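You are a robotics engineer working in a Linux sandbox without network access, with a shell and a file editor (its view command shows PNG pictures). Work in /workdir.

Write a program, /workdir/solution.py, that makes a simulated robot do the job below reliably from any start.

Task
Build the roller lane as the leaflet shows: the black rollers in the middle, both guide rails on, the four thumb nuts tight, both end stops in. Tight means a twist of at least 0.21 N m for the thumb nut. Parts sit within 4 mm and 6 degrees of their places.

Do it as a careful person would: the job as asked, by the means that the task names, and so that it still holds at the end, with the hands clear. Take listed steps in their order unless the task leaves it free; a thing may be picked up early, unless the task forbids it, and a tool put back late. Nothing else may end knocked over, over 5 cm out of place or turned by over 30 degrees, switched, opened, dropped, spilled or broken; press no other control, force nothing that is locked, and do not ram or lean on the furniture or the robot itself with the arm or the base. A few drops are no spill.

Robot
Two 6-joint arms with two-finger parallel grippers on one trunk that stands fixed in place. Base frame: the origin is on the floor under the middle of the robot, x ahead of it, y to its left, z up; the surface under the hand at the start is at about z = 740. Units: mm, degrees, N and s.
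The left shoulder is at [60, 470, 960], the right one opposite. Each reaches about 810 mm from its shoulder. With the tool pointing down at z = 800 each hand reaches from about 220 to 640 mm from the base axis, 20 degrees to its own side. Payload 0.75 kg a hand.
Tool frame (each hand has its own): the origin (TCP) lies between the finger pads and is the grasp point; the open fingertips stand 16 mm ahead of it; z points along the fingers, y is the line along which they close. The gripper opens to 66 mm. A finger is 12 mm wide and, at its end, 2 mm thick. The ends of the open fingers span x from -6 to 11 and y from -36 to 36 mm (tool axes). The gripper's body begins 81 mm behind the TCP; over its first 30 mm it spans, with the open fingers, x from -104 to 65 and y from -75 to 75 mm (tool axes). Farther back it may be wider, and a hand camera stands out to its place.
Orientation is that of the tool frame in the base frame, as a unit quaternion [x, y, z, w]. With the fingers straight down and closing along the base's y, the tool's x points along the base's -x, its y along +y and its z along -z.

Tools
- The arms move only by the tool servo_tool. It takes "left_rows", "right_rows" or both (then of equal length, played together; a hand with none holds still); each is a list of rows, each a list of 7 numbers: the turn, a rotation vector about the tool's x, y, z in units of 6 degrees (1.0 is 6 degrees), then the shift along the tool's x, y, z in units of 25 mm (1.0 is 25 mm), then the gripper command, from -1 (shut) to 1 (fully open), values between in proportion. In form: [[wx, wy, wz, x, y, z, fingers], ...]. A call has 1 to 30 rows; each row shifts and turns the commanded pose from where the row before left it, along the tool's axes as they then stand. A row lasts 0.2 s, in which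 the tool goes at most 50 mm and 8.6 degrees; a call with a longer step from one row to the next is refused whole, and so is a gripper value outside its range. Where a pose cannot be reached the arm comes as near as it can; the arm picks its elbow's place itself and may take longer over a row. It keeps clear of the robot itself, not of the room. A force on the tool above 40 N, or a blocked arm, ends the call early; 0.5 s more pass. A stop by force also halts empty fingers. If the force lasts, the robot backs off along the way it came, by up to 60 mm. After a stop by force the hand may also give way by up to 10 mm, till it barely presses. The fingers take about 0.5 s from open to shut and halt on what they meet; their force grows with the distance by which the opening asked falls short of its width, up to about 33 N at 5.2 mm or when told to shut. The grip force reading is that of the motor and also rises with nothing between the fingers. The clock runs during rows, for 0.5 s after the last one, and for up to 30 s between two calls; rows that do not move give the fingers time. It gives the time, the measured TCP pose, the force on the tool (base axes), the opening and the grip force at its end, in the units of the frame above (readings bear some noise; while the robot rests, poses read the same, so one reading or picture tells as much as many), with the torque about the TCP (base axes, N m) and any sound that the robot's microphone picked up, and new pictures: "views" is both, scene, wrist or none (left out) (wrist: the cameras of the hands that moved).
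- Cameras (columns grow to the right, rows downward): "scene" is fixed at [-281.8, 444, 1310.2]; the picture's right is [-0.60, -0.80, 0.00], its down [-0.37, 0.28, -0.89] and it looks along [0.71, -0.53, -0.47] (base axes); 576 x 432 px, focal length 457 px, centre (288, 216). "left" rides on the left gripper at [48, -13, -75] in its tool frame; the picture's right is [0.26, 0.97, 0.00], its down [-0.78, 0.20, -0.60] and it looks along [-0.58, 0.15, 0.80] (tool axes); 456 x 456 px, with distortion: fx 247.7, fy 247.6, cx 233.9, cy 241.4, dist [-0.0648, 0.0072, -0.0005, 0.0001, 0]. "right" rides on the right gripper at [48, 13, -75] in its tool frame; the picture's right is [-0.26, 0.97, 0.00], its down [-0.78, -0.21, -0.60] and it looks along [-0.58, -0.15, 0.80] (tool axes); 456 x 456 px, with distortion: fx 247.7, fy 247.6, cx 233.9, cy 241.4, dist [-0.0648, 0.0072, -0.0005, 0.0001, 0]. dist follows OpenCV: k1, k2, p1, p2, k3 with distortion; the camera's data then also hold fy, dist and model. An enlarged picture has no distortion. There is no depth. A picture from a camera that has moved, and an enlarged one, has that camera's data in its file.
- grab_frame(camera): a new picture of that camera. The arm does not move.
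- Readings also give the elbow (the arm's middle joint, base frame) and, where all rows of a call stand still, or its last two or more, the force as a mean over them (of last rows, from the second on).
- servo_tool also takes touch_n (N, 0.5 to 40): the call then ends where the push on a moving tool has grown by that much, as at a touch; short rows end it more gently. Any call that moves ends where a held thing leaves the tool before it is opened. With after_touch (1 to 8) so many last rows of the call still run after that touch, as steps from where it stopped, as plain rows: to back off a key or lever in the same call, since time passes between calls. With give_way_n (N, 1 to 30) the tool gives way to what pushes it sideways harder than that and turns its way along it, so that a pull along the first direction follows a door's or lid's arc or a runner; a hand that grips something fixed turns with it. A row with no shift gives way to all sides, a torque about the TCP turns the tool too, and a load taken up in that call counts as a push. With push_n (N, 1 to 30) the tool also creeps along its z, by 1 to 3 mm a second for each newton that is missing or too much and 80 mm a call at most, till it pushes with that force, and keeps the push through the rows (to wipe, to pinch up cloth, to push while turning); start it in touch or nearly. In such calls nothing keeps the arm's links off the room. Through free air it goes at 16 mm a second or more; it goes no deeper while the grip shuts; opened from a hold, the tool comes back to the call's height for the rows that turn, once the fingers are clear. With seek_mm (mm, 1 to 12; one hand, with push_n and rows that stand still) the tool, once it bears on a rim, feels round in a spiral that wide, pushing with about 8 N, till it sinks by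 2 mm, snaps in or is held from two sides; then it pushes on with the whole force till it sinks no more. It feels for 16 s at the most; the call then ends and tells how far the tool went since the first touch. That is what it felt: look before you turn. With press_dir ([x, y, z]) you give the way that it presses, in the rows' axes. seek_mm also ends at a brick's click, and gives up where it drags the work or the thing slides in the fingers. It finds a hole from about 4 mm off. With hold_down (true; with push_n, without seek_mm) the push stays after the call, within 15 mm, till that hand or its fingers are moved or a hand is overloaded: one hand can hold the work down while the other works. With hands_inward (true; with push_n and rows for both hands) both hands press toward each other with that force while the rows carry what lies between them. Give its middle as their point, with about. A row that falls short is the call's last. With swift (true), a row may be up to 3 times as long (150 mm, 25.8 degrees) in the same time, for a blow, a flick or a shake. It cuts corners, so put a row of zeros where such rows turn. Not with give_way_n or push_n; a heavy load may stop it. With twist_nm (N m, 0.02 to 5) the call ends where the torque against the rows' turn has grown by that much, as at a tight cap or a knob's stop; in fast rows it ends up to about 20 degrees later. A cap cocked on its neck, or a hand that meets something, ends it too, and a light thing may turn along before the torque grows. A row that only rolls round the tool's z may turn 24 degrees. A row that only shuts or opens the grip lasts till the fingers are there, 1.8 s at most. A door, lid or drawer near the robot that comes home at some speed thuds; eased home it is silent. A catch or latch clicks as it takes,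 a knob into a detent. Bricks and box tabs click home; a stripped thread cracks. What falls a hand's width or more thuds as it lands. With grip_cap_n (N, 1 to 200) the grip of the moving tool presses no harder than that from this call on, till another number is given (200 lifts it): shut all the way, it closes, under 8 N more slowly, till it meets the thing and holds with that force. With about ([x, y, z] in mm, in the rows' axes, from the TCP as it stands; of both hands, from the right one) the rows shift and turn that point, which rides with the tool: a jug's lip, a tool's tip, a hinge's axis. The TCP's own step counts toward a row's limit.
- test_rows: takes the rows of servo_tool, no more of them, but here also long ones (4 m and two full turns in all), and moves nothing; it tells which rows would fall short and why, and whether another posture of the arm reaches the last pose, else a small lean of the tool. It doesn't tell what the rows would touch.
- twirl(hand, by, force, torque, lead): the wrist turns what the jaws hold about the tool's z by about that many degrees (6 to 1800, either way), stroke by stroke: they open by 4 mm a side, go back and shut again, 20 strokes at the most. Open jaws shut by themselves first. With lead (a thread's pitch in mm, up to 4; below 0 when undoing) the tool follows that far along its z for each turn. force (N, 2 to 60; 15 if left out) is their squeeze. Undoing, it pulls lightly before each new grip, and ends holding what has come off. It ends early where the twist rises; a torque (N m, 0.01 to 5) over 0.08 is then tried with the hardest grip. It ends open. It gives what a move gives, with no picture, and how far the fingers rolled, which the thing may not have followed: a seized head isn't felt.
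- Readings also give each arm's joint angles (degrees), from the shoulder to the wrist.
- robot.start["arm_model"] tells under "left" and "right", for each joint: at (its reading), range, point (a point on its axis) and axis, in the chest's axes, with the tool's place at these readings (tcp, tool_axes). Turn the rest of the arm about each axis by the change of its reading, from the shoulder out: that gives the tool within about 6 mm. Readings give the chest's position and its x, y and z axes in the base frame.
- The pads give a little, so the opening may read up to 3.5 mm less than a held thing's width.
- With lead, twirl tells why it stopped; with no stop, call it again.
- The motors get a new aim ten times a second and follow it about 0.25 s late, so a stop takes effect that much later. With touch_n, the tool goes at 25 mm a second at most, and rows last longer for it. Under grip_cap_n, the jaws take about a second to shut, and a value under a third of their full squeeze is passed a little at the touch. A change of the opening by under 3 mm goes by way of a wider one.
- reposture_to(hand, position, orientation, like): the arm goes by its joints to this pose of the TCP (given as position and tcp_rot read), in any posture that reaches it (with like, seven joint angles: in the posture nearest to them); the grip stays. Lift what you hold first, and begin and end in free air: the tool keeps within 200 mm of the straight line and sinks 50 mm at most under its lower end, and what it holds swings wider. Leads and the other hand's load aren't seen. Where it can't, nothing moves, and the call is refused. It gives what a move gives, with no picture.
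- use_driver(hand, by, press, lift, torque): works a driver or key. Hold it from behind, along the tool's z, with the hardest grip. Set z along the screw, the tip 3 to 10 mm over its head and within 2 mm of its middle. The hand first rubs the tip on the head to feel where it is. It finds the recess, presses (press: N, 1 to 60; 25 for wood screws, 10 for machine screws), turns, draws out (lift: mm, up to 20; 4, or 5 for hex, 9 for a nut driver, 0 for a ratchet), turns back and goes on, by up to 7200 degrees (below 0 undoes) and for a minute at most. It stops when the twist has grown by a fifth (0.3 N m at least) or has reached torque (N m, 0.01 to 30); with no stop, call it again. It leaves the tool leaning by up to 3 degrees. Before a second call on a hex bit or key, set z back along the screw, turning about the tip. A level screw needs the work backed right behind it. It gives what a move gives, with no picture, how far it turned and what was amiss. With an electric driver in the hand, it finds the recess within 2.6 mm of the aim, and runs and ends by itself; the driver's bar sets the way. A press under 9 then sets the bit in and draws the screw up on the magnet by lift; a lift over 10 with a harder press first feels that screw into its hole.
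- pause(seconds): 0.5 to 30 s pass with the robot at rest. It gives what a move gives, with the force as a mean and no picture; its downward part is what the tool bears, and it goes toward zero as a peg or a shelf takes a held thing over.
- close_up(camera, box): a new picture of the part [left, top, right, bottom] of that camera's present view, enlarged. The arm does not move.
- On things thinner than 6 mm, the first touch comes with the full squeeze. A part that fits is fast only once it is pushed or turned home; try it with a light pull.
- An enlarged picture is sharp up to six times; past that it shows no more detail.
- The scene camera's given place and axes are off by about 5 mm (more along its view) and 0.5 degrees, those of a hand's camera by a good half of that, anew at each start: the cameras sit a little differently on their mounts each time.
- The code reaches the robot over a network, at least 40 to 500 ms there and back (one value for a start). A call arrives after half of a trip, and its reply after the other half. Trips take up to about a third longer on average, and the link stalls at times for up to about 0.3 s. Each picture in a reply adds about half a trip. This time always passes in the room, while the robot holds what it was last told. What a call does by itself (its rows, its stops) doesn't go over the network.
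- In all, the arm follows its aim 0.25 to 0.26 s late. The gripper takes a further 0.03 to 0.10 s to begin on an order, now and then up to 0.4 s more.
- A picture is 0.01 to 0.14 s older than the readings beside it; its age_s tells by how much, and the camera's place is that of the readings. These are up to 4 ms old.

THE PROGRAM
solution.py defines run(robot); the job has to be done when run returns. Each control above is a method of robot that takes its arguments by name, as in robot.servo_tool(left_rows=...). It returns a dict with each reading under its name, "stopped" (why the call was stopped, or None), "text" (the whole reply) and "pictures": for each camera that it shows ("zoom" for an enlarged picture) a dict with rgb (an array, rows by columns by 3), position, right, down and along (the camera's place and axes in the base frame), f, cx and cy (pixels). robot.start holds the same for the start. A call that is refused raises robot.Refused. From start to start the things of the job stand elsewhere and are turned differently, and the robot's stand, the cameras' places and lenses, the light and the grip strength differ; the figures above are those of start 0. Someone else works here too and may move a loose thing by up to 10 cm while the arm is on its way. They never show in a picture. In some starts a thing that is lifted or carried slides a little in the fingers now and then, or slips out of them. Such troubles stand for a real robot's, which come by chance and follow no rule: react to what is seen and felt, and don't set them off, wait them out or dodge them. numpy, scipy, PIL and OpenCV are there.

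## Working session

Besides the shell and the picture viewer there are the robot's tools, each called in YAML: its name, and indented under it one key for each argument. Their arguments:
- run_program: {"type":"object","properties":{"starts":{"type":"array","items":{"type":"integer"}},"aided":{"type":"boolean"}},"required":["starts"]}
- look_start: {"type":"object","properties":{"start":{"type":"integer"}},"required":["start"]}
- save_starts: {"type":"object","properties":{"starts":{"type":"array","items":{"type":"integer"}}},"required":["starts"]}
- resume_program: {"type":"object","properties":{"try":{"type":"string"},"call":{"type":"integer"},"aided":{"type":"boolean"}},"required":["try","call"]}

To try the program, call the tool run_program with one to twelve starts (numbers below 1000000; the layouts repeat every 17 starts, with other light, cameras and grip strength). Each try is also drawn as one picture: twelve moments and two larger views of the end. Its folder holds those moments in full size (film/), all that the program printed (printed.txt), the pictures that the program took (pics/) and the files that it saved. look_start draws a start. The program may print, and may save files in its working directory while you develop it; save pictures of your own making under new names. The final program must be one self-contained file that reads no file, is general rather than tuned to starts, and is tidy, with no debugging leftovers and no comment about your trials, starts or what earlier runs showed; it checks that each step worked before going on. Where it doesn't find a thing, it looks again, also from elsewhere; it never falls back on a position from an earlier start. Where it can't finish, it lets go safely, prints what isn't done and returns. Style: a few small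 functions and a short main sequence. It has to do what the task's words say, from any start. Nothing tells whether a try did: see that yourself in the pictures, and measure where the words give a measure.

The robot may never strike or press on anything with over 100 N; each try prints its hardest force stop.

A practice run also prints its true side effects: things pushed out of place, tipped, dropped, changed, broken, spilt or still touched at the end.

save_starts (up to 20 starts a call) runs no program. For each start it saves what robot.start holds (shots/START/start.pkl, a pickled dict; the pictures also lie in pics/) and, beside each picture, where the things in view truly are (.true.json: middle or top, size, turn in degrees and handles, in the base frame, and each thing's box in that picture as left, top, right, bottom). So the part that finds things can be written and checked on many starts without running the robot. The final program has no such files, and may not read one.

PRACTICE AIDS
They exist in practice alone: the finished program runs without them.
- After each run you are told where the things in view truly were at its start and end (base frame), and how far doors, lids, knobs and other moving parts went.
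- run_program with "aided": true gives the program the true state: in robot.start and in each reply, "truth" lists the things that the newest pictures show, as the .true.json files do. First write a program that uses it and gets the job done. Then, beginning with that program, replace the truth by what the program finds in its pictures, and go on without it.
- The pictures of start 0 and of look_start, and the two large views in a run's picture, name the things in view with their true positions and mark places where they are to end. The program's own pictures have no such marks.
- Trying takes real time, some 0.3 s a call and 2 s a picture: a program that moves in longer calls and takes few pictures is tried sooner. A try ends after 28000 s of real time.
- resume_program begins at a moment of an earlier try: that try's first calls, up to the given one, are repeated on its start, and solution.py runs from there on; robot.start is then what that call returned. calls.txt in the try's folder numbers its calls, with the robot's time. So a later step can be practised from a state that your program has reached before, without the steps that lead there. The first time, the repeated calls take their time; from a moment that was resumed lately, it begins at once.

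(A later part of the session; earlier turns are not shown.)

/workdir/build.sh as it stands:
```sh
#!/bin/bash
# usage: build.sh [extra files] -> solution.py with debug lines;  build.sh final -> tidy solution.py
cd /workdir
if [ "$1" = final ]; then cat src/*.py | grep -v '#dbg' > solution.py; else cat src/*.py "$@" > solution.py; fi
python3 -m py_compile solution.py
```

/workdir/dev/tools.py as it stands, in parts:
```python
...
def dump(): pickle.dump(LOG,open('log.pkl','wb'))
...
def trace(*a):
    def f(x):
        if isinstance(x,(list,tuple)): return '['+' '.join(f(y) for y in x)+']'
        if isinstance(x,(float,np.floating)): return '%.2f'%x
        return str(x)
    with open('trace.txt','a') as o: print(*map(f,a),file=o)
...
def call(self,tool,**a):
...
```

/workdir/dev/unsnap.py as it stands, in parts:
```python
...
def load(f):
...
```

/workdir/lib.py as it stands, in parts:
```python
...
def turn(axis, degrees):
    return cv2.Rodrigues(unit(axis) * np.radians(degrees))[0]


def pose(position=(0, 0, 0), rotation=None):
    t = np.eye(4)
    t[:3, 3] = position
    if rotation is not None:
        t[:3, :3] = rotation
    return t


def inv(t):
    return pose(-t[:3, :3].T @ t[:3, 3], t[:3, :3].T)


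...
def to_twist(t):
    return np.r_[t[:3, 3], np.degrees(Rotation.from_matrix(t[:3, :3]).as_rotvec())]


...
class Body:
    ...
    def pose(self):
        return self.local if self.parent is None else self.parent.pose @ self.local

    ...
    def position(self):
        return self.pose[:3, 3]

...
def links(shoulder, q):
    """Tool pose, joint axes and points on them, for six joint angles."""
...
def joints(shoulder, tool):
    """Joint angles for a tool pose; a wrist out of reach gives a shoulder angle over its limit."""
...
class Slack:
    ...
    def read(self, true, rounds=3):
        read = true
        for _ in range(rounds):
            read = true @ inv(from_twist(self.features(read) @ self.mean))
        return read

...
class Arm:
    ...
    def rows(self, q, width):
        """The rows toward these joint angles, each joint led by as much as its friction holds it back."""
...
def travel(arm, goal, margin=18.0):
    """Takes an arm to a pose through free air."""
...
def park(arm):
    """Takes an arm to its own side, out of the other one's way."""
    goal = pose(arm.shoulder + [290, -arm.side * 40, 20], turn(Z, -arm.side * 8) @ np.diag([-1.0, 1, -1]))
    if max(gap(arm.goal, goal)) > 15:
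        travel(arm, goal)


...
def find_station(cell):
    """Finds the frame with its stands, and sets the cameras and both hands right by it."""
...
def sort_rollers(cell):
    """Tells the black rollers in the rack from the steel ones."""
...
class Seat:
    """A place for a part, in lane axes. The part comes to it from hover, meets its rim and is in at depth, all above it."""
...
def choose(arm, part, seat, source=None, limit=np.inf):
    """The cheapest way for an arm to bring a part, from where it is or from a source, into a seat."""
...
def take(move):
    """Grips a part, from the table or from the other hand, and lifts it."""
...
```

```bash
cd /workdir && cat > dev/an18.py <<'E'
import pickle,sys,numpy as np; sys.path.insert(0,'/workdir'); import lib as S
np.set_printoptions(precision=2,suppress=True,linewidth=200)
def tau(e):
    T,axes,pts=S.links(e['shoulder'],e['q']); r=(T[:3,3]-pts)/1000
    return (axes*(np.cross(r,e['F'])+e['M'])).sum(1)
def gen(runs):
    for r in runs:
        L=pickle.load(open(f'/workdir/runs/{r}/log.pkl','rb'))
        for a in('left','right'):
            for p,l in zip(L,L[1:]):
                if l[a]['rows']: yield r,a,l,l[a],p[a]
if __name__=='__main__':
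    D=[(e['c']-e['q'],tau(e),e['q']-p['q'],e['q']-e['qi']) for r,a,l,e,p in gen(['018_start0','018_start8','018_start13','018_start12']) if not l['stopped']]
    d,t,m,qi=map(np.array,zip(*D)); print(len(d),'q-qi',np.abs(qi).max(0))
    for j in range(6):
        A=np.c_[d[:,j],np.ones(len(d))]; k=np.linalg.lstsq(A,t[:,j],rcond=None)[0]
        print(j,'tau = k*d+b',k,'res',np.std(t[:,j]-A@k).round(3),'tau pct',np.percentile(t[:,j],[2,25,50,75,98]),'d pct',np.percentile(d[:,j],[2,25,50,75,98]))
    for r,a,l,e,p in gen(['018_start0','018_start8','018_start13','018_start12']):
        if l['stopped']:
            w=np.linalg.norm(S.links(e['shoulder'],e['q'])[2][3]-e['shoulder'])
            print(r,a,l['n'],l['stopped'][:18],e['held'],'far %.0f'%w,'q',e['q'],'dq',e['q']-p['q'],'F',e['F'],'before',p['F'])
E
python3 dev/an18.py
```

```text
799 q-qi [0.12 1.05 2.04 0.66 0.71 0.77]
0 tau = k*d+b [-0.01  0.09] res 1.044 tau pct [-1.55 -0.32  0.04  0.35  2.93] d pct [-1.28 -0.15  0.02  0.17  1.6 ]
1 tau = k*d+b [-0.06  0.95] res 2.226 tau pct [-3.7  -0.32  0.6   2.34  6.11] d pct [-4.92 -1.47 -0.49  0.14 17.72]
2 tau = k*d+b [0.01 0.6 ] res 2.189 tau pct [-2.94 -1.08  0.47  2.3   4.72] d pct [-23.84   0.02   0.49   0.85   1.79]
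3 tau = k*d+b [0.   0.08] res 0.284 tau pct [-0.45 -0.05  0.06  0.19  0.68] d pct [-4.2  -0.64 -0.28  0.08  1.81]
4 tau = k*d+b [-0.04  0.22] res 1.42 tau pct [-2.63 -0.58  0.06  1.31  3.11] d pct [-1.91 -0.81 -0.5  -0.11  4.28]
5 tau = k*d+b [-0.  0.] res 0.064 tau pct [-0.13 -0.02  0.    0.02  0.1 ] d pct [-1.5  -0.21  0.12  0.44  9.44]
018_start0 left 247 stopped in row 11  black far 575 q [-49.2  60.5  48.3 -19.8  34.6 143.3] dq [-0.2 -0.3 -1.3  3.1  3.3 -1.9] F [ 6.7 -5.5  3. ] before [-6.  21.5  8.7]
018_start0 left 249 stopped in row 4 ( black far 573 q [-49.1  60.1  49.2 -20.5  33.9 143.9] dq [ 0.1 -0.3  0.6 -0.5 -0.4  0.4] F [ 1.9 -3.3 -1. ] before [ 6.9 -7.5  0.4]
018_start0 left 250 stopped in row 9 ( black far 573 q [-48.7  59.6  49.1 -19.5  36.  140.7] dq [ 0.4 -0.5 -0.1  1.   2.1 -3.2] F [ 7.6 -8.3  0. ] before [ 1.9 -3.3 -1. ]
018_start0 left 256 stopped in row 3 ( black far 573 q [-48.8  58.8  49.5 -18.9  36.3 141.4] dq [ 0.  -0.3 -0.6  1.4  1.7 -1.8] F [  8.6 -10.   -1.2] before [ 17.7 -15.5 -12.4]
018_start0 right 82 stopped in row 7 ( steel far 579 q [  49.1   58.    45.9   -9.2   62.5 -126.9] dq [ 0.1 -0.7  0.4  0.4  1.  -0.4] F [ -7.8 -11.7  -2.8] before [5.9 5.4 2.8]
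018_start8 right 94 stopped in row 8 ( steel far 574 q [ 45.8  57.7  48.7 -15.8  53.2  50.2] dq [-0.1 -0.2  0.   1.   0.8 -0.9] F [ 0.4 -0.5 -4. ] before [-7.8 -9.3  2.6]
018_start8 right 95 stopped in row 8 ( steel far 575 q [ 45.7  57.7  48.3 -15.6  53.7  49.7] dq [-0.1  0.  -0.4  0.2  0.5 -0.5] F [ 0.2 -0.8 -3.4] before [ 0.4 -0.5 -4. ]
018_start8 right 96 stopped in row 3 ( steel far 573 q [ 45.8  56.6  49.4 -15.8  53.8  49.9] dq [ 0.1 -1.1  1.1 -0.2  0.1  0.2] F [-12.9 -11.7   0.6] before [ 0.2 -0.8 -3.4]
018_start13 right 171 stopped in row 4 ( steel far 589 q [ 47.1  65.1  38.2 -22.   44.   66.4] dq [-0.1 -0.7  0.9  0.3 -0.3 -0.3] F [ -9.5 -11.3  -2.2] before [-8.8 -8.7  2.8]
018_start13 right 172 stopped in row 9 ( steel far 590 q [ 47.   65.   37.6 -20.9  45.1  65.1] dq [-0.1 -0.1 -0.6  1.1  1.1 -1.3] F [ 1.9  0.  -4.9] before [ -9.5 -11.3  -2.2]
018_start13 right 173 stopped in row 3 ( steel far 589 q [ 47.2  64.3  38.8 -21.7  44.8  65.4] dq [ 0.2 -0.7  1.2 -0.8 -0.3  0.3] F [-5.6 -5.7 -3.5] before [ 1.9  0.  -4.9]
018_start13 right 175 stopped in row 2 ( steel far 589 q [ 46.9  63.   38.2 -20.3  47.9  65.1] dq [ 0.  -0.9  0.7 -0.2  0.2  0.1] F [ -9.1 -10.7  -0.5] before [ 22.1  22.3 -15.5]
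018_start13 right 177 stopped in row 2 ( steel far 591 q [ 46.9  62.9  36.5 -18.8  50.9  63.5] dq [ 0.2  0.   0.  -0.2  0.2  0. ] F [ 0.  -1.  -2.6] before [ 17.4  17.5 -14.7]
018_start13 right 178 stopped in row 3 ( steel far 588 q [ 46.8  61.   39.5 -20.2  50.   64.1] dq [-0.1 -1.9  3.  -1.4 -0.9  0.6] F [ -8.4 -12.4  -1.7] before [ 0.  -1.  -2.6]
018_start13 right 180 stopped in row 4 ( steel far 585 q [ 46.   60.5  41.6 -22.8  53.4  61.9] dq [-0.5 -0.6  4.4 -4.4 -0.6  0.2] F [-6.7 -8.7 -2.2] before [  8.7   7.4 -11.2]
018_start12 right 327 stopped in row 5 ( nut far 283 q [  10.4   62.4  135.7   94.5  124.8 -107. ] dq [-21.2  12.6  -6.4 -16.6   7.    2.1] F [ 0.4 -1.2 -0.9] before [-1.7 -0.3  5.6]
018_start12 right 332 stopped in row 2 ( nut far 501 q [35.7 37.6 79.8 -8.1 38.1 56. ] dq [ 0.2 -0.5 -0.7  1.7  2.3 -8.6] F [-2.3 -0.5  0.6] before [17.9  7.8  1.4]
```

```bash
cd /workdir && cat > dev/an18b.py <<'E'
from an18 import *
R=['018_start0','018_start8','018_start13','018_start12']
D=[(r,a,e,p) for r,a,l,e,p in gen(R) if not l['stopped'] and e['rows']<30 and np.abs(e['c']-e['qi']).max()<5]
print(len(D))
def JT(e):
    T,axes,pts=S.links(e['shoulder'],e['qi']); r=(T[:3,3]-pts)/1000
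    return np.c_[np.cross(axes,r),axes]
for name,G in (('6d',lambda e:np.linalg.inv(JT(e))[:3]),('3d',lambda e:np.linalg.pinv(JT(e)[:,:3])),('3j',lambda e:np.c_[np.linalg.inv(JT(e)[:3,:3]),np.zeros((3,3))])):
    A=np.vstack([np.c_[G(e)*(e['c']-e['qi']),G(e)] for r,a,e,p in D]); y=np.concatenate([e['F'] for r,a,e,p in D])
    k=np.linalg.lstsq(A,y,rcond=None)[0]; print(name,k,'res',np.std(y-A@k),'of',np.std(y))
# band edges by direction
for held in (None,'steel','black','rail'):
  for j in range(6):
    out=[]
    for s in(1,-1):
        v=[(e['c']-e['qi'])[j] for r,a,e,p in D if e['held']==held and s*(e['qi']-p['qi'])[j]>.5]
        out.append('%+d n%3d %5.2f sd %.2f'%(s,len(v),np.median(v),np.std(v)) if v else '')
    print(held,j,out)
E
cd dev && python3 an18b.py
```

```text
756
6d [-1.37 -0.71 -0.35  0.2   1.04  0.38 -0.47  0.42  0.8   0.59  0.66  0.56] res 4.484669462909184 of 5.7659085501016465
3d [-2.11 -1.4  -2.04 -1.54 -2.56 -0.   -0.26  0.49 -0.23  1.06  0.91 -0.  ] res 4.178342696970326 of 5.7659085501016465
3j [-0.99 -1.02  0.11 -0.    0.   -0.    0.07  0.2   0.82  0.    0.    0.  ] res 4.653111056809883 of 5.7659085501016465
None 0 ['+1 n 61  0.13 sd 0.41', '-1 n 54 -0.14 sd 0.41']
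None 1 ['+1 n 99  0.45 sd 0.67', '-1 n 67 -0.95 sd 0.86']
None 2 ['+1 n 93  0.38 sd 0.70', '-1 n 66 -0.22 sd 0.84']
None 3 ['+1 n 77  0.21 sd 0.83', '-1 n 69 -0.23 sd 0.59']
None 4 ['+1 n 58  0.15 sd 0.47', '-1 n117 -0.38 sd 0.42']
None 5 ['+1 n 80  0.30 sd 0.53', '-1 n 89 -0.26 sd 0.57']
steel 0 ['', '-1 n  8 -0.19 sd 0.08']
steel 1 ['+1 n 18 -0.30 sd 0.51', '-1 n 16 -2.42 sd 1.34']
steel 2 ['+1 n 22  0.27 sd 0.61', '-1 n 33 -0.13 sd 0.60']
steel 3 ['+1 n 18 -0.07 sd 0.19', '-1 n 31 -0.41 sd 0.47']
steel 4 ['+1 n 43  0.07 sd 0.72', '-1 n 39 -0.28 sd 0.44']
steel 5 ['+1 n 41  0.09 sd 0.48', '-1 n 30 -0.09 sd 0.52']
black 0 ['+1 n  1  0.23 sd 0.00', '-1 n  3 -0.11 sd 0.20']
black 1 ['+1 n  6 -0.56 sd 0.57', '-1 n  3 -2.53 sd 0.50']
black 2 ['+1 n 16  0.38 sd 0.44', '-1 n 18  0.73 sd 0.62']
black 3 ['+1 n 13 -0.29 sd 0.42', '-1 n 23 -0.13 sd 0.40']
black 4 ['+1 n 18 -0.85 sd 0.49', '-1 n 30 -0.72 sd 0.41']
black 5 ['+1 n 29  0.09 sd 0.38', '-1 n 20  0.44 sd 0.41']
rail 0 ['+1 n  2  0.03 sd 0.06', '']
rail 1 ['+1 n  3  0.02 sd 0.40', '-1 n  2 -1.93 sd 0.15']
rail 2 ['+1 n  1  0.59 sd 0.00', '-1 n  5 -0.28 sd 0.31']
rail 3 ['+1 n  6 -0.41 sd 0.37', '-1 n  3 -0.69 sd 0.10']
rail 4 ['+1 n  7  0.06 sd 0.29', '-1 n  3 -0.62 sd 0.20']
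rail 5 ['+1 n  3  0.16 sd 0.14', '-1 n  5 -0.05 sd 0.32']
```

```bash
cd /workdir && cat > dev/seq.py <<'E'
from an18 import *
r,a,n0,n1=sys.argv[1],sys.argv[2],int(sys.argv[3]),int(sys.argv[4])
for l in pickle.load(open(f'/workdir/runs/{r}/log.pkl','rb')):
    e=l[a]
    if n0<=l['n']<=n1 and e['rows']:
        C=S.links(e['shoulder'],e['c'])[0][:3,3]; P=S.links(e['shoulder'],e['qi'])[0][:3,3]
        print(l['n'],'r%d'%e['rows'],(l['stopped'] or '')[8:18],e['held'],'P',P.round(1),'C-P',(C-P).round(1),'c-q',(e['c']-e['qi']),'F',e['F'],'M',e['M'],e['op'])
E
cd dev; python3 seq.py 018_start13 right 165 181; echo; python3 seq.py 018_start0 right 76 84; grep -v "down\|travel\|candidate\|know" ../runs/018_start0/trace.txt | cut -c1-170 | sed -n '12,200p' | grep -n "MOVE\|TROUBLE\|PLACED\|STOP\|gripped"
```

```text
166 r5  None P [575.1   7.9 813.1] C-P [-1.2  0.5 -2.9] c-q [ 0.14  0.08  0.42 -0.37 -0.4   0.17] F [-5.5 -7.6  1.4] M [ 0.03 -0.04  0.05] 65.9
167 r1  None P [575.1   8.3 806.7] C-P [-0.8  0.9 -3. ] c-q [ 0.1  -0.08  0.89 -0.5  -1.1   0.42] F [ -9.6 -10.5   3.2] M [-0.13  0.1  -0.07] 65.9
168 r1  None P [575.2   9.1 805.4] C-P [-2.2 -1.6 -6.3] c-q [ 0.06 -0.15  1.44 -0.47 -0.84  0.38] F [3.4 2.9 2.8] M [-0.11  0.17 -0.12] 65.9
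169 r1  None P [575.2   7.8 803.2] C-P [-1.1 -3.9 -5.4] c-q [-0.09 -0.23  1.34 -0.51 -0.39  0.55] F [0.3 0.6 1.7] M [ 0.07 -0.02  0.  ] 65.9
170 r2  None P [575.1   7.4 803.1] C-P [-1.  -3.5 -5.3] c-q [-0.07 -0.24  1.4  -0.61 -0.57  0.67] F [-8.8 -8.7  2.8] M [ 0.18 -0.29  0.15] 49.2
171 r7 in row 4 ( steel P [574.2   6.9 805. ] C-P [ 2.4 -9.5 50.3] c-q [-0.65 -7.14  5.06  0.01  0.47 -0.75] F [ -9.5 -11.3  -2.2] M [ 0.17 -0.08  0.22] 49.1
172 r9 in row 9 ( steel P [573.2   6.6 807.2] C-P [ 4.   1.6 59. ] c-q [-0.06 -5.22  0.01  0.41  2.51 -1.2 ] F [ 1.9  0.  -4.9] M [-0.03  0.06 -0.05] 49.1
173 r6 in row 3 ( steel P [571.8   6.  809.4] C-P [  8.3 -71.4  51.9] c-q [ -2.27 -10.72  10.63  -8.49   8.66  -4.46] F [-5.6 -5.7 -3.5] M [ 0.15 -0.2  -0.07] 49.2
174 r9  steel P [571.5   1.7 816.4] C-P [ 3.2  5.5 54.1] c-q [ 0.25 -4.65  0.12 -0.31  1.06 -1.85] F [ 22.1  22.3 -15.5] M [ 0.36 -0.3  -0.48] 49.2
175 r9 in row 2 ( steel P [570.6   0.9 821.9] C-P [  7.2 -68.1  16.9] c-q [ -1.98  -7.46  11.17 -10.08   5.19  -3.73] F [ -9.1 -10.7  -0.5] M [-0.14  0.15 -0.01] 49.1
176 r8  steel P [569.5  -0.6 829. ] C-P [ 3.8  2.4 53.9] c-q [ 0.1  -4.47 -0.34 -0.43  1.73 -0.76] F [ 17.4  17.5 -14.7] M [ 0.5  -0.31 -0.03] 49.2
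177 r5 in row 2 ( steel P [568.8   0.1 830.1] C-P [ 11.3 -65.5  31.2] c-q [ -1.95  -9.38  13.12 -11.49   2.44  -2.47] F [ 0.  -1.  -2.6] M [-0.06  0.    0.02] 48.5
178 r5 in row 3 ( steel P [568.1  -5.9 833.5] C-P [ 12.  -59.5  27.8] c-q [ -1.88  -7.53  10.03 -10.14   3.29  -3.1 ] F [ -8.4 -12.4  -1.7] M [-0.41 -0.18  0.05] 48.4
179 r8  steel P [567.2 -10.6 841.1] C-P [ 3.3  5.3 53.2] c-q [ 0.24 -4.31 -0.34 -0.45  0.73 -0.07] F [  8.7   7.4 -11.2] M [ 0.08 -0.1   0.02] 48.4
180 r5 in row 4 ( steel P [569.6 -31.9 823.5] C-P [ 10.9 -32.6  38.1] c-q [-1.07 -6.95  7.83 -7.45 -0.33 -1.01] F [-6.7 -8.7 -2.2] M [-0.18  0.15  0.02] 48.4
181 r9  steel P [570.4 -38.1 833.7] C-P [ 1.9  7.  50.1] c-q [ 0.28 -4.38  0.01  0.25  0.52 -0.45] F [ 14.8  12.4 -13.2] M [ 0.16 -0.31 -0.03] 48.4

77 r5  None P [494.8 -16.2 807.2] C-P [-2.3 -1.8 -6.4] c-q [ 0.13  0.13  0.94 -0.34 -0.5   0.56] F [1.5 2.  2.5] M [-0.14  0.25 -0.04] 65.9
78 r1  None P [493.3 -17.8 797.2] C-P [-1.2 -0.6 -1.9] c-q [ 0.12 -0.37  1.16 -0.36 -0.92  0.29] F [ -9.7 -12.    1. ] M [ 0.11 -0.07  0.  ] 65.9
79 r1  None P [493.7 -17.3 797.8] C-P [-0.1  0.5  2.3] c-q [ 0.06 -0.55  0.72 -0.15 -0.62 -0.02] F [-5.6 -7.1  0.2] M [ 0.19 -0.07  0.  ] 65.9
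80 r1  None P [494.2 -16.7 799.4] C-P [-0.5  0.8  2.7] c-q [ 0.07 -0.66  0.86 -0.02 -0.71  0.07] F [-1.2 -1.6  0.2] M [-0.21  0.11  0.  ] 65.9
81 r2  None P [493.8 -15.1 799.9] C-P [-0.1 -0.8  2.2] c-q [ 0.04 -0.72  1.07 -0.36 -0.66  0.18] F [5.9 5.4 2.8] M [-0.24  0.28 -0.03] 48.3
82 r7 in row 7 ( steel P [490.2 -16.1 804.5] C-P [ 7.6 -2.9 54.2] c-q [-0.57 -5.54  0.83 -0.34  1.7  -0.35] F [ -7.8 -11.7  -2.8] M [ 0.18 -0.19  0.07] 48.3
83 r9  steel P [487.8 -19.5 831.2] C-P [ 4.1  6.6 32.1] c-q [ 0.12 -2.23 -1.39  0.03  0.74 -0.04] F [ 0.7  1.2 -8.4] M [ 0.17 -0.17  0.03] 48.3
84 r12  steel P [ 489.8 -164.   843.1] C-P [ 0.6 -2.2 -5. ] c-q [-0.09  0.69 -0.21 -0.43  0.22  0.09] F [ 2.2  1.6 -0.1] M [-0.17  0.24 -0.05] 48.3
3:PLACED notch 2.04 -0.51 0.21 [err [-0.28 -0.36  0.79] true [ 2. 37. 54.] -90.00 90]
4:MOVE right steel [498.6  -16.34 794.79] -> steel roller 1 [   0.  -112.5   54.5] cost 0.58 grip 5.00 -15.00 tilt 0.00 call 68
7:gripped steel [-0.82 -1.54  1.   -0.1  -0.36 -0.06] 48.30
8:   STOP 82 servo_tool stopped in row 7 (right hand): the force on the tool passed its limit at 40 N (the readings are from after the stop); the commanded pose is now the 
9:TROUBLE the right hand was stopped call 82
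10:MOVE right steel [492.87 -20.46 826.46] -> steel roller 1 [   0.  -112.5   54.5] cost 0.00 grip 5.54 -14.64 tilt 0.00 call 83
14:PLACED steel roller 1 2.25 -0.45 0.32 [err [-0.02 -0.1   0.75] true [  -2. -113.   54.] -90.00 90]
15:MOVE left black [485.89 282.02 771.  ] -> black roller 2 [  0.  -37.5  54.5] cost 0.89 grip 5.00 -15.00 tilt 40.00 call 118
18:gripped black [ 0.12 -0.13 -0.31 -0.18  0.26 -0.22] 48.70
21:TROUBLE the black does not go in call 187
22:MOVE left black [495.93 -91.8  855.72] -> black roller 2 [  0.  -37.5  54.5] cost 0.74 grip 6.16 -15.25 tilt 40.00 call 187
25:TROUBLE the black does not go in call 246
26:   STOP 247 servo_tool stopped in row 11 (left hand): the force on the tool passed its limit at 45 N (the readings are from after the stop); the commanded pose is now the
27:MOVE left black [496.39 -86.64 802.  ] -> black roller 2 [  0.  -37.5  54.5] cost 0.75 grip 5.93 -15.22 tilt 40.00 call 247
28:   STOP 249 servo_tool stopped in row 4 (left hand): the force on the tool passed its limit at 40 N (the readings are from after the stop); the commanded pose is now the 
29:TROUBLE the left arm was stopped on its way call 249
30:   STOP 250 servo_tool stopped in row 9 (left hand): the force on the tool passed its limit at 40 N (the readings are from after the stop); the commanded pose is now the 
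31:MOVE left black [496.76 -79.72 803.94] -> black roller 2 [  0.  -37.5  54.5] cost 0.75 grip 5.93 -15.22 tilt 40.00 call 250
35:TROUBLE the black is not seen in the fingers call 255
36:   STOP 256 servo_tool stopped in row 3 (left hand): the force on the tool passed its limit at 40 N (the readings are from after the stop); the commanded pose is now the 
37:MOVE left black [496.25 -79.04 810.26] -> black roller 2 [  0.  -37.5  54.5] cost 0.75 grip 5.95 -15.19 tilt 40.00 call 256
43:PLACED black roller 2 3.43 -0.82 0.35 [err [ 3.27 -0.    0.56] true [  0. -37.  54.] -90.00 90]
44:TROUBLE the black does not sit right call 288
```

```bash
cd /workdir/dev && cat > seq2.py <<'E'
from an18 import *
r,a,n0,n1=sys.argv[1],sys.argv[2],int(sys.argv[3]),int(sys.argv[4]); p=None
for l in pickle.load(open(f'/workdir/runs/{r}/log.pkl','rb')):
    e=l[a]
    if e['rows']:
        if n0<=l['n']<=n1: print(l['n'],'r%d'%e['rows'],'z %.1f'%e['pose'][2,3],'dc',e['c']-p['c'],'dq',e['qi']-p['qi'],'c-q',(e['c']-e['qi']),'F',e['F'].round(0))
        p=e
E
grep -n "MOVE" ../runs/018_start0/trace.txt | head -2 | cut -c1-150; python3 seq2.py 018_start0 left 30 66
```

```text
38:MOVE left steel [329.89 282.02 771.  ] -> notch [ 0.  37.5 54.5] cost 3.20 grip 5.00 -15.00 tilt 16.00 call 17
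73:MOVE right steel [498.6  -16.34 794.79] -> steel roller 1 [   0.  -112.5   54.5] cost 0.58 grip 5.00 -15.00 tilt 0.00 call 68
30 r24 z 836.7 dc [ -6.48  36.53 -70.27 -13.05   2.78  90.24] dq [ -6.28  35.25 -70.47 -12.8    3.61  90.33] c-q [-0.2  -0.38  0.04 -0.01 -0.71  0.09] F [-10.  13.  -2.]
35 r1 z 833.8 dc [ 0.39 -2.72  1.07 -0.38  0.47  0.77] dq [-0.    0.16  0.18 -0.16  0.31  0.64] c-q [ 0.2  -3.25  0.93 -0.23 -0.55  0.22] F [ 12. -14.  -6.]
36 r1 z 838.5 dc [-0.01 -0.37 -1.5   0.3   0.91 -0.  ] dq [ 0.18 -0.12 -0.7  -0.19  0.89  0.28] c-q [ 0.   -3.51  0.14  0.26 -0.53 -0.06] F [-0. -0. -9.]
37 r1 z 845.5 dc [-0.31 -0.27 -0.66  0.23  0.4  -0.46] dq [ 0.01 -0.22 -0.84  0.12  0.64 -0.12] c-q [-0.33 -3.56  0.32  0.38 -0.78 -0.41] F [ -0.   0. -10.]
38 r1 z 850.1 dc [-0.11 -0.13 -0.08  0.18 -0.02 -0.09] dq [-0.1  -0.2  -0.36  0.16 -0.01 -0.15] c-q [-0.33 -3.49  0.6   0.39 -0.78 -0.35] F [-1.  1. -8.]
39 r1 z 849.4 dc [-0.03 -0.05  0.71  0.1  -0.39 -0.01] dq [ 0.01 -0.05  0.28  0.2  -0.37 -0.08] c-q [-0.37 -3.48  1.03  0.29 -0.8  -0.28] F [ 10. -10.  -6.]
40 r1 z 848.6 dc [-0.04 -0.06  0.2  -0.01  0.05  0.02] dq [-0.15 -0.03  0.19  0.31 -0.05 -0.15] c-q [-0.26 -3.51  1.04 -0.04 -0.7  -0.11] F [ 14. -16.  -6.]
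41 r1 z 847.4 dc [ 0.23  0.15  0.18 -0.3  -0.21  0.37] dq [-0.03  0.02  0.18 -0.13 -0.12  0.24] c-q [ 0.   -3.38  1.04 -0.21 -0.79  0.01] F [ 7. -8. -8.]
42 r1 z 848.1 dc [ 0.06  2.16  0.18 -0.09 -0.3  -0.06] dq [ 0.02 -0.14  0.26 -0.44 -0.56  0.17] c-q [ 0.04 -1.08  0.95  0.14 -0.52 -0.21] F [-4.  6. -2.]
43 r1 z 845.9 dc [ 0.07  0.16  0.13  0.26 -0.06 -0.42] dq [-0.    0.03  0.34 -0.02 -0.27 -0.36] c-q [ 0.12 -0.95  0.74  0.42 -0.31 -0.27] F [ 4. -4. -1.]
44 r1 z 845.3 dc [ 0.07  0.17  0.14  0.11 -0.18  0.39] dq [ 0.    0.06 -0.06  0.24  0.25  0.03] c-q [ 0.19 -0.84  0.94  0.29 -0.74  0.09] F [-10.  12.  -3.]
45 r1 z 845.3 dc [ 0.06  0.17  0.16 -0.01 -0.34  0.05] dq [-0.    0.13 -0.23  0.39 -0.04 -0.14] c-q [ 0.25 -0.8   1.34 -0.11 -1.04  0.28] F [-3.  2. -2.]
46 r1 z 843.2 dc [ 0.04  0.17  0.13 -0.33 -0.15  0.1 ] dq [ 0.02  0.    0.38 -0.1  -0.31  0.04] c-q [ 0.28 -0.63  1.08 -0.33 -0.88  0.34] F [ 2. -3.  0.]
47 r1 z 840.9 dc [ 0.04  0.17  0.13 -0.14 -0.25  0.09] dq [ 0.04  0.    0.44 -0.29 -0.38  0.13] c-q [ 0.28 -0.47  0.77 -0.18 -0.75  0.3 ] F [ 2. -3. -0.]
48 r1 z 840.2 dc [ 0.04  0.17  0.15 -0.03 -0.4   0.04] dq [ 0.06  0.02  0.14 -0.01 -0.32  0.05] c-q [ 0.27 -0.31  0.78 -0.2  -0.82  0.29] F [ 2. -2. -2.]
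49 r17 z 832.7 dc [-0.19  0.05  0.04  0.13  0.22 -0.28] dq [ 0.15  0.35  0.54 -0.12  0.09  0.19] c-q [-0.08 -0.61  0.29  0.04 -0.69 -0.18] F [-11.  14.  -4.]
50 r1 z 834.2 dc [-0.07  0.19  0.26 -0.03 -1.36 -0.06] dq [-0.04  0.01  0.02 -0.05 -1.35 -0.16] c-q [-0.11 -0.43  0.53  0.06 -0.7  -0.08] F [ 1. -2. -1.]
51 r1 z 834.4 dc [-0.05  0.19  0.1   0.04 -0.09  0.01] dq [-0.01  0.06 -0.12  0.02 -0.1  -0.02] c-q [-0.16 -0.31  0.75  0.09 -0.69 -0.05] F [ 0.  0. -1.]
52 r1 z 832.1 dc [-0.05  0.05 -0.02  0.05  0.58  0.02] dq [-0.05  0.    0.36  0.2  -0.04 -0.14] c-q [-0.15 -0.26  0.37 -0.06 -0.06  0.11] F [ 2. -2. -1.]
53 r1 z 829.0 dc [-0.02  0.18  0.1  -0.22 -0.53  0.39] dq [-0.05  0.07  0.39 -0.24 -0.13  0.27] c-q [-0.12 -0.14  0.08 -0.05 -0.47  0.23] F [ 3. -3. -2.]
54 r1 z 825.1 dc [ 0.02  0.2   0.15  0.01 -0.58 -0.04] dq [ 0.01  0.32  0.1  -0.   -0.26 -0.  ] c-q [-0.11 -0.27  0.14 -0.03 -0.78  0.2 ] F [-8.  9. -1.]
55 r1 z 824.9 dc [ 0.02  0.2   0.16  0.02 -0.66 -0.34] dq [-0.02  0.23 -0.21  0.08 -0.83 -0.07] c-q [-0.07 -0.3   0.51 -0.09 -0.61 -0.07] F [ 0.  2. -1.]
56 r1 z 821.1 dc [ 0.22  0.17  0.03  0.2   0.38 -0.03] dq [-0.03  0.29  0.03  0.07  0.26 -0.06] c-q [ 0.18 -0.42  0.52  0.04 -0.5  -0.04] F [-8. 10. -2.]
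57 r1 z 819.2 dc [ 0.03  0.21  0.11 -0.   -0.67 -0.  ] dq [ 0.05  0.16  0.11 -0.06 -0.54 -0.05] c-q [ 0.17 -0.38  0.51  0.1  -0.62  0.01] F [ 1. -1. -0.]
58 r1 z 817.9 dc [ 0.01  0.21  0.07  0.03 -0.17  0.03] dq [ 0.03  0.15  0.01 -0.02 -0.32  0.15] c-q [ 0.14 -0.32  0.57  0.15 -0.48 -0.11] F [-1.  0. -1.]
59 r1 z 814.9 dc [-0.01 -0.   -0.03  0.05  0.56 -0.05] dq [ 0.02  0.22 -0.03  0.04  0.55  0.01] c-q [ 0.11 -0.54  0.57  0.16 -0.46 -0.17] F [-6.  8. -2.]
60 r1 z 812.1 dc [-0.02  0.21  0.13  0.01 -0.84 -0.06] dq [-0.08  0.3  -0.11  0.19 -0.   -0.05] c-q [ 0.17 -0.63  0.81 -0.02 -1.3  -0.17] F [-10.  12.  -1.]
61 r1 z 808.8 dc [ 0.02  0.22  0.11 -0.07 -0.44 -0.02] dq [ 0.05  0.4  -0.12 -0.18 -0.29  0.01] c-q [ 0.13 -0.81  1.03  0.1  -1.45 -0.2 ] F [-10.  12.  -2.]
62 r1 z 807.7 dc [ 0.    0.22  0.1  -0.18 -0.39 -0.01] dq [ 0.01  0.26 -0.21  0.03 -0.38 -0.01] c-q [ 0.13 -0.85  1.34 -0.11 -1.46 -0.19] F [-6.  8. -2.]
63 r1 z 807.0 dc [ 0.01  0.22  0.07 -0.02 -0.3   0.  ] dq [ 0.05  0.17 -0.15 -0.01 -0.18  0.04] c-q [ 0.09 -0.8   1.56 -0.12 -1.58 -0.23] F [-1.  3. -1.]
64 r2 z 798.8 dc [-0.03  0.92  1.13 -0.24 -1.33  0.02] dq [-0.03  0.52  0.72 -0.08 -1.74 -0.16] c-q [ 0.1  -0.4   1.98 -0.29 -1.17 -0.05] F [ 1. -2.  3.]
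65 r6 z 827.3 dc [ 0.66 -6.19  1.43 -0.32  2.97  1.02] dq [ 0.53 -4.04  2.18 -0.24  2.42  0.71] c-q [ 0.23 -2.56  1.23 -0.36 -0.62  0.26] F [ 10. -11.  -3.]
```

```bash
cd /workdir/dev && python3 - <<'E'
from an18 import *
p=None
for l in pickle.load(open(f'/workdir/runs/018_start0/log.pkl','rb')):
    e=l['left']
    if e['rows']:
        if 36<=l['n']<=52: print(l['n'],'dc',e['c']-p['c'],'dq_rep',e['q']-p['q'],'dqi',e['qi']-p['qi'],'q-qi',e['q']-e['qi'])
        p=e
s=pickle.load(open('/workdir/shots/0/start.pkl','rb')); print({k:v for k,v in s.items() if k.startswith('left')}); print(s['pictures']['left']['right'],s['pictures']['left']['position']); print(s['text'][:1200])
E
```

```text
36 dc [-0.01 -0.37 -1.5   0.3   0.91 -0.  ] dq_rep [ 0.2 -0.2 -0.6 -0.1  0.9  0.1] dqi [ 0.18 -0.12 -0.7  -0.19  0.89  0.28] q-qi [-0.01  0.1  -0.15  0.06  0.03 -0.08]
37 dc [-0.31 -0.27 -0.66  0.23  0.4  -0.46] dq_rep [ 0.  -0.3 -0.6  0.2  0.4  0. ] dqi [ 0.01 -0.22 -0.84  0.12  0.64 -0.12] q-qi [-0.03  0.01  0.09  0.14 -0.21  0.03]
38 dc [-0.11 -0.13 -0.08  0.18 -0.02 -0.09] dq_rep [-0.1 -0.1 -0.7  0.1  0.3 -0.2] dqi [-0.1  -0.2  -0.36  0.16 -0.01 -0.15] q-qi [-0.03  0.12 -0.25  0.08  0.09 -0.02]
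39 dc [-0.03 -0.05  0.71  0.1  -0.39 -0.01] dq_rep [ 0.   0.   0.4  0.3 -0.5 -0.2] dqi [ 0.01 -0.05  0.28  0.2  -0.37 -0.08] q-qi [-0.03  0.17 -0.12  0.18 -0.03 -0.14]
40 dc [-0.04 -0.06  0.2  -0.01  0.05  0.02] dq_rep [-0.2 -0.1  0.2  0.3  0.  -0.1] dqi [-0.15 -0.03  0.19  0.31 -0.05 -0.15] q-qi [-0.08  0.1  -0.11  0.16  0.02 -0.09]
41 dc [ 0.23  0.15  0.18 -0.3  -0.21  0.37] dq_rep [ 0.  -0.1  0.4 -0.3 -0.3  0.4] dqi [-0.03  0.02  0.18 -0.13 -0.12  0.24] q-qi [-0.05 -0.02  0.12 -0.01 -0.16  0.07]
42 dc [ 0.06  2.16  0.18 -0.09 -0.3  -0.06] dq_rep [ 0.   0.  -0.1 -0.4 -0.4  0.1] dqi [ 0.02 -0.14  0.26 -0.44 -0.56  0.17] q-qi [-0.07  0.13 -0.25  0.03  0.   -0.  ]
43 dc [ 0.07  0.16  0.13  0.26 -0.06 -0.42] dq_rep [ 0.   0.   0.4  0.1 -0.3 -0.4] dqi [-0.    0.03  0.34 -0.02 -0.27 -0.36] q-qi [-0.07  0.1  -0.19  0.15 -0.02 -0.04]
44 dc [ 0.07  0.17  0.14  0.11 -0.18  0.39] dq_rep [0.  0.1 0.  0.1 0.3 0. ] dqi [ 0.    0.06 -0.06  0.24  0.25  0.03] q-qi [-0.07  0.14 -0.13  0.01  0.03 -0.07]
45 dc [ 0.06  0.17  0.16 -0.01 -0.34  0.05] dq_rep [ 0.1  0.   0.   0.4 -0.3  0. ] dqi [-0.    0.13 -0.23  0.39 -0.04 -0.14] q-qi [ 0.03  0.01  0.1   0.03 -0.23  0.07]
46 dc [ 0.04  0.17  0.13 -0.33 -0.15  0.1 ] dq_rep [ 0.   0.   0.3 -0.1 -0.3  0. ] dqi [ 0.02  0.    0.38 -0.1  -0.31  0.04] q-qi [ 0.01  0.    0.01  0.02 -0.22  0.03]
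47 dc [ 0.04  0.17  0.13 -0.14 -0.25  0.09] dq_rep [ 0.   0.   0.4 -0.2 -0.3  0. ] dqi [ 0.04  0.    0.44 -0.29 -0.38  0.13] q-qi [-0.02  0.   -0.03  0.12 -0.14 -0.1 ]
48 dc [ 0.04  0.17  0.15 -0.03 -0.4   0.04] dq_rep [ 0.   0.1  0.2  0.  -0.3  0.1] dqi [ 0.06  0.02  0.14 -0.01 -0.32  0.05] q-qi [-0.08  0.08  0.03  0.12 -0.12 -0.05]
49 dc [-0.19  0.05  0.04  0.13  0.22 -0.28] dq_rep [ 0.2  0.4  0.4 -0.1  0.2  0.2] dqi [ 0.15  0.35  0.54 -0.12  0.09  0.19] q-qi [-0.03  0.14 -0.11  0.14 -0.01 -0.04]
50 dc [-0.07  0.19  0.26 -0.03 -1.36 -0.06] dq_rep [ 0.   0.   0.  -0.1 -1.3 -0.1] dqi [-0.04  0.01  0.02 -0.05 -1.35 -0.16] q-qi [ 0.01  0.13 -0.13  0.09  0.05  0.03]
51 dc [-0.05  0.19  0.1   0.04 -0.09  0.01] dq_rep [-0.1  0.   0.   0.  -0.3  0. ] dqi [-0.01  0.06 -0.12  0.02 -0.1  -0.02] q-qi [-0.08  0.06 -0.01  0.07 -0.15  0.05]
52 dc [-0.05  0.05 -0.02  0.05  0.58  0.02] dq_rep [ 0.   0.1  0.1  0.2  0.2 -0.2] dqi [-0.05  0.    0.36  0.2  -0.04 -0.14] q-qi [-0.03  0.16 -0.27  0.07  0.08 -0.01]
{'left_position': [333.1, 120.9, 1033.0], 'left_tcp_rot': [0.0, 1.0, 0.004, -0.004], 'left_wrist_force': [-1.3, 0.1, 0.1], 'left_ft_torque': [0.0, 0.04, 0.04], 'left_opening': 66.0, 'left_finger_force': 0.0, 'left_joint angles': [51.9, 17.3, 0.0, 72.0, 0.1, 91.5, 51.9], 'left_elbow': [146.9, 356.6, 1226.9]}
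[-0.26  0.97  0.01] [ 285.9  107.4 1108.8]
t: 0.0
left_position: [333.1, 120.9, 1033.0]
left_tcp_rot: [0.0, 1.0, 0.004, -0.004]
left_wrist_force: [-1.3, 0.1, 0.1]
left_ft_torque: [0.0, 0.04, 0.04]
left_opening: 66.0
left_finger_force: 0.0
left_joint angles: [51.9, 17.3, 0.0, 72.0, 0.1, 91.5, 51.9]
left_elbow: [146.9, 356.6, 1226.9]
right_position: [321.1, -149.3, 1016.2]
right_tcp_rot: [-0.001, 1.0, -0.004, -0.003]
right_wrist_force: [-0.2, 0.8, -0.1]
right_ft_torque: [0.01, -0.01, 0.02]
right_opening: 65.9
right_finger_force: 0.0
right_joint angles: [50.8, 11.2, 0.0, 83.9, 0.0, 85.5, 50.7]
right_elbow: [131.6, -380.3, 1242.1]
chest position: [-0.1, -0.1, 960.0]
chest axes: [[1.0, 0.0, 0.0], [0.0, 1.0, 0.0], [0.0, 0.0, 1.0]]
```

```bash
cd /workdir && cat > dev/x_band.py <<'E'
BAND=[]
def raw(arm,c,n=4):
    start=joints(arm.shoulder,arm.command); rows=[]
    for k in range(n):
        T=links(arm.shoulder,start+(c-start)*(k+1)/n)[0]; v=to_twist(inv(arm.command)@T); arm.command=T
        rows.append(np.r_[v[3:]/6,v[:3]/25,np.clip(arm.width/33-1,-1,1)].tolist())
    r=arm.cell.call('servo_tool',**{arm.name+'_rows':rows})
    if r['stopped']: arm.command=arm.read
    return r['stopped']
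def sweeps(arm):
    for hor,az,tilt,z in ((330,30,0,900),(450,10,0,900),(540,50,0,910),(620,40,25,900),(680,45,45,900),(560,60,10,960)):
        R=turn(Z,-arm.side*az)@turn(Y,-tilt)@np.diag([-1.,1,-1])
        T=pose(arm.shoulder*[1,1,0]+turn(Z,-arm.side*az)@[hor,0,z],R)
        try: travel(arm,T)
        except Trouble as t: trace('skip',hor,t); continue
        q=arm.target.copy(); bias=np.array([0,-2. if arm.held else -.8,0,0,0,0])
        for s in (-1,1,-1,1):
            st=raw(arm,q+bias+s*np.array([1,3,1.5,1.5,1.5,1.5]))
            BAND.append(dict(arm=arm.name,held=arm.held.kind if arm.held else None,s=s,c=joints(arm.shoulder,arm.command),C=arm.command.copy(),q=arm.q.copy(),qi=joints(arm.shoulder,arm.read),F=arm.force,stopped=st,shoulder=arm.shoulder,hor=hor))
        arm.aim=arm.target=arm.q
    park(arm)
def build(cell):
    for a in cell.arms: a.command=pose(a.read[:3,3],np.diag([-1.,1,-1]))
    try:
        find_station(cell); sort_rollers(cell)
        sweeps(cell.left); sweeps(cell.right)
        kind='steel' if cell.frame.position[0]<520 else 'black'
        part=min((p for p in cell.parts if p.kind==kind),key=lambda p:p.position[0])
        take(choose(cell.left,part,Seat('x',kind,pose([0,112.5,100]))))
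        sweeps(cell.left)
    finally: pickle.dump(BAND,open('band.pkl','wb'))
def withdraw(cell): pass
E
./build.sh dev/tools.py dev/x_band.py
```

```text
(no output)
```

run_program:
  starts: [0,8,12,4]
  aided: false

```text
start 0: the program ran to its end; ended at 155 s after 77 calls; force stops 0; side effects: none; picture: runs/019_start0/film.png
truly, at the start (base frame, mm): short steel roller middle [328.0, 285.0, 771.0], turned -180.0 degrees; short rubber roller middle [484.0, 285.0, 771.0], turned -180.0 degrees; short rubber roller middle [562.0, 285.0, 771.0], turned -180.0 degrees; short steel roller middle [406.0, 285.0, 771.0], turned -180.0 degrees; guide rail middle [264.0, -154.0, 758.0], turned -90.0 degrees; guide rail middle [347.0, -10.0, 758.0], turned -93.0 degrees; end stop middle [502.0, -390.0, 786.0], turned 0.0 degrees; end stop middle [558.0, -390.0, 786.0], turned 0.0 degrees; thumb nut middle [350.0, -248.0, 749.0], turned 61.0 degrees; thumb nut middle [345.0, -313.0, 755.0], turned -93.0 degrees; thumb nut middle [347.0, -362.0, 755.0], turned -176.0 degrees; thumb nut middle [289.0, -458.0, 749.0], turned -155.0 degrees
truly, at the end (base frame, mm): short steel roller middle [328.0, 285.0, 771.0], turned -180.0 degrees; short rubber roller middle [484.0, 285.0, 771.0], turned -180.0 degrees; short rubber roller middle [562.0, 285.0, 771.0], turned -180.0 degrees; short steel roller middle [406.0, 285.0, 771.0], turned -180.0 degrees; guide rail middle [264.0, -154.0, 758.0], turned -90.0 degrees; guide rail middle [347.0, -10.0, 758.0], turned -93.0 degrees; end stop middle [502.0, -390.0, 786.0], turned 0.0 degrees; end stop middle [558.0, -390.0, 786.0], turned 0.0 degrees; thumb nut middle [350.0, -248.0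, 749.0], turned 61.0 degrees; thumb nut middle [345.0, -313.0, 755.0], turned -93.0 degrees; thumb nut middle [347.0, -362.0, 755.0], turned -176.0 degrees; thumb nut middle [289.0, -458.0, 749.0], turned -155.0 degrees
Stopped: things are not where they were
Not done: steel roller 1, black roller 2, black roller 3, steel roller 4, far guide rail, near guide rail, far right thumb nut, near right thumb nut, far left thumb nut, near left thumb nut, left end stop, right end stop

start 8: the program ran to its end; ended at 216 s after 111 calls; force stops 0; side effects: none; picture: runs/019_start8/film.png
truly, at the start (base frame, mm): short steel roller middle [378.0, 335.0, 771.0], turned 180.0 degrees; short rubber roller middle [534.0, 335.0, 771.0], turned 180.0 degrees; short rubber roller middle [612.0, 335.0, 771.0], turned 180.0 degrees; short steel roller middle [456.0, 335.0, 771.0], turned 180.0 degrees; guide rail middle [324.0, -85.0, 758.0], turned 95.0 degrees; guide rail middle [387.0, -27.0, 758.0], turned -90.0 degrees; end stop middle [552.0, -340.0, 786.0], turned 0.0 degrees; end stop middle [608.0, -340.0, 786.0], turned 0.0 degrees; thumb nut middle [461.0, -490.0, 749.0], turned 139.0 degrees; thumb nut middle [415.0, -322.0, 755.0], turned 114.0 degrees; thumb nut middle [489.0, -427.0, 749.0], turned 82.0 degrees; thumb nut middle [514.0, -203.0, 749.0], turned 3.0 degrees
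truly, at the end (base frame, mm): short steel roller middle [378.0, 335.0, 771.0], turned 180.0 degrees; short rubber roller middle [463.0, 233.0, 765.0], turned -89.0 degrees; short rubber roller middle [612.0, 335.0, 771.0], turned 180.0 degrees; short steel roller middle [456.0, 348.0, 771.0], turned -179.0 degrees; guide rail middle [324.0, -85.0, 758.0], turned 95.0 degrees; guide rail middle [387.0, -27.0, 758.0], turned -90.0 degrees; end stop middle [552.0, -340.0, 786.0], turned 0.0 degrees; end stop middle [608.0, -340.0, 786.0], turned 0.0 degrees; thumb nut middle [461.0, -490.0, 749.0], turned 139.0 degrees; thumb nut middle [415.0, -322.0, 755.0], turned 114.0 degrees; thumb nut middle [489.0, -427.0, 749.0], turned 82.0 degrees; thumb nut middle [514.0, -203.0, 749.0], turned 3.0 degrees
Not done: steel roller 1, black roller 2, black roller 3, steel roller 4, far guide rail, near guide rail, far right thumb nut, near right thumb nut, far left thumb nut, near left thumb nut, left end stop, right end stop

start 12: the program ran to its end; ended at 242 s after 120 calls; force stops 0; side effects: track roller is still touched; picture: runs/019_start12/film.png
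truly, at the start (base frame, mm): short steel roller middle [278.0, 335.0, 771.0], turned -180.0 degrees; short rubber roller middle [434.0, 335.0, 771.0], turned -180.0 degrees; short rubber roller middle [512.0, 335.0, 771.0], turned -180.0 degrees; short steel roller middle [356.0, 335.0, 771.0], turned -180.0 degrees; guide rail middle [236.0, 5.0, 758.0], turned -86.0 degrees; guide rail middle [298.0, 39.0, 758.0], turned -90.0 degrees; end stop middle [452.0, -340.0, 786.0], turned 0.0 degrees; end stop middle [508.0, -340.0, 786.0], turned 0.0 degrees; thumb nut middle [281.0, -201.0, 749.0], turned 89.0 degrees; thumb nut middle [461.0, -27.0, 749.0], turned -153.0 degrees; thumb nut middle [346.0, -435.0, 749.0], turned -132.0 degrees; thumb nut middle [398.0, -210.0, 749.0], turned 89.0 degrees; leaflet middle [716.0, -118.0, 873.0], turned -99.0 degrees
truly, at the end (base frame, mm): short steel roller middle [348.0, 442.0, 972.0], turned -121.0 degrees; short rubber roller middle [434.0, 335.0, 771.0], turned -180.0 degrees; short rubber roller middle [512.0, 335.0, 771.0], turned -180.0 degrees; short steel roller middle [356.0, 335.0, 771.0], turned -180.0 degrees; guide rail middle [236.0, 5.0, 758.0], turned -86.0 degrees; guide rail middle [298.0, 39.0, 758.0], turned -90.0 degrees; end stop middle [452.0, -340.0, 786.0], turned 0.0 degrees; end stop middle [508.0, -340.0, 786.0], turned 0.0 degrees; thumb nut middle [281.0, -201.0, 749.0], turned 89.0 degrees; thumb nut middle [461.0, -27.0, 749.0], turned -153.0 degrees; thumb nut middle [346.0, -435.0, 749.0], turned -132.0 degrees; thumb nut middle [398.0, -210.0, 749.0], turned 89.0 degrees
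Not done: steel roller 1, black roller 2, black roller 3, steel roller 4, far guide rail, near guide rail, far right thumb nut, near right thumb nut, far left thumb nut, near left thumb nut, left end stop, right end stop

start 4: the program ran to its end; ended at 258 s after 112 calls; force stops 1, the hardest at 40 N; side effects: track roller is still touched; picture: runs/019_start4/film.png
truly, at the start (base frame, mm): short steel roller middle [378.0, 285.0, 771.0], turned 180.0 degrees; short rubber roller middle [534.0, 285.0, 771.0], turned 180.0 degrees; short rubber roller middle [612.0, 285.0, 771.0], turned 180.0 degrees; short steel roller middle [456.0, 285.0, 771.0], turned 180.0 degrees; guide rail middle [324.0, -13.0, 758.0], turned -86.0 degrees; guide rail middle [402.0, -10.0, 758.0], turned -89.0 degrees; end stop middle [552.0, -390.0, 786.0], turned 0.0 degrees; end stop middle [608.0, -390.0, 786.0], turned 0.0 degrees; thumb nut middle [346.0, -221.0, 749.0], turned 175.0 degrees; thumb nut middle [445.0, -506.0, 749.0], turned -55.0 degrees; thumb nut middle [309.0, -378.0, 749.0], turned 74.0 degrees; thumb nut middle [415.0, -353.0, 755.0], turned 119.0 degrees
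truly, at the end (base frame, mm): short steel roller middle [378.0, 285.0, 771.0], turned 180.0 degrees; short rubber roller middle [349.0, 400.0, 965.0], turned 0.0 degrees; short rubber roller middle [612.0, 285.0, 771.0], turned 180.0 degrees; short steel roller middle [456.0, 285.0, 771.0], turned 180.0 degrees; guide rail middle [324.0, -13.0, 758.0], turned -86.0 degrees; guide rail middle [402.0, -10.0, 758.0], turned -89.0 degrees; end stop middle [552.0, -390.0, 786.0], turned 0.0 degrees; end stop middle [608.0, -390.0, 786.0], turned 0.0 degrees; thumb nut middle [346.0, -221.0, 749.0], turned 175.0 degrees; thumb nut middle [445.0, -506.0, 749.0], turned -55.0 degrees; thumb nut middle [309.0, -378.0, 749.0], turned 74.0 degrees; thumb nut middle [415.0, -353.0, 755.0], turned 119.0 degrees
Not done: steel roller 1, black roller 2, black roller 3, steel roller 4, far guide rail, near guide rail, far right thumb nut, near right thumb nut, far left thumb nut, near left thumb nut, left end stop, right end stop
```

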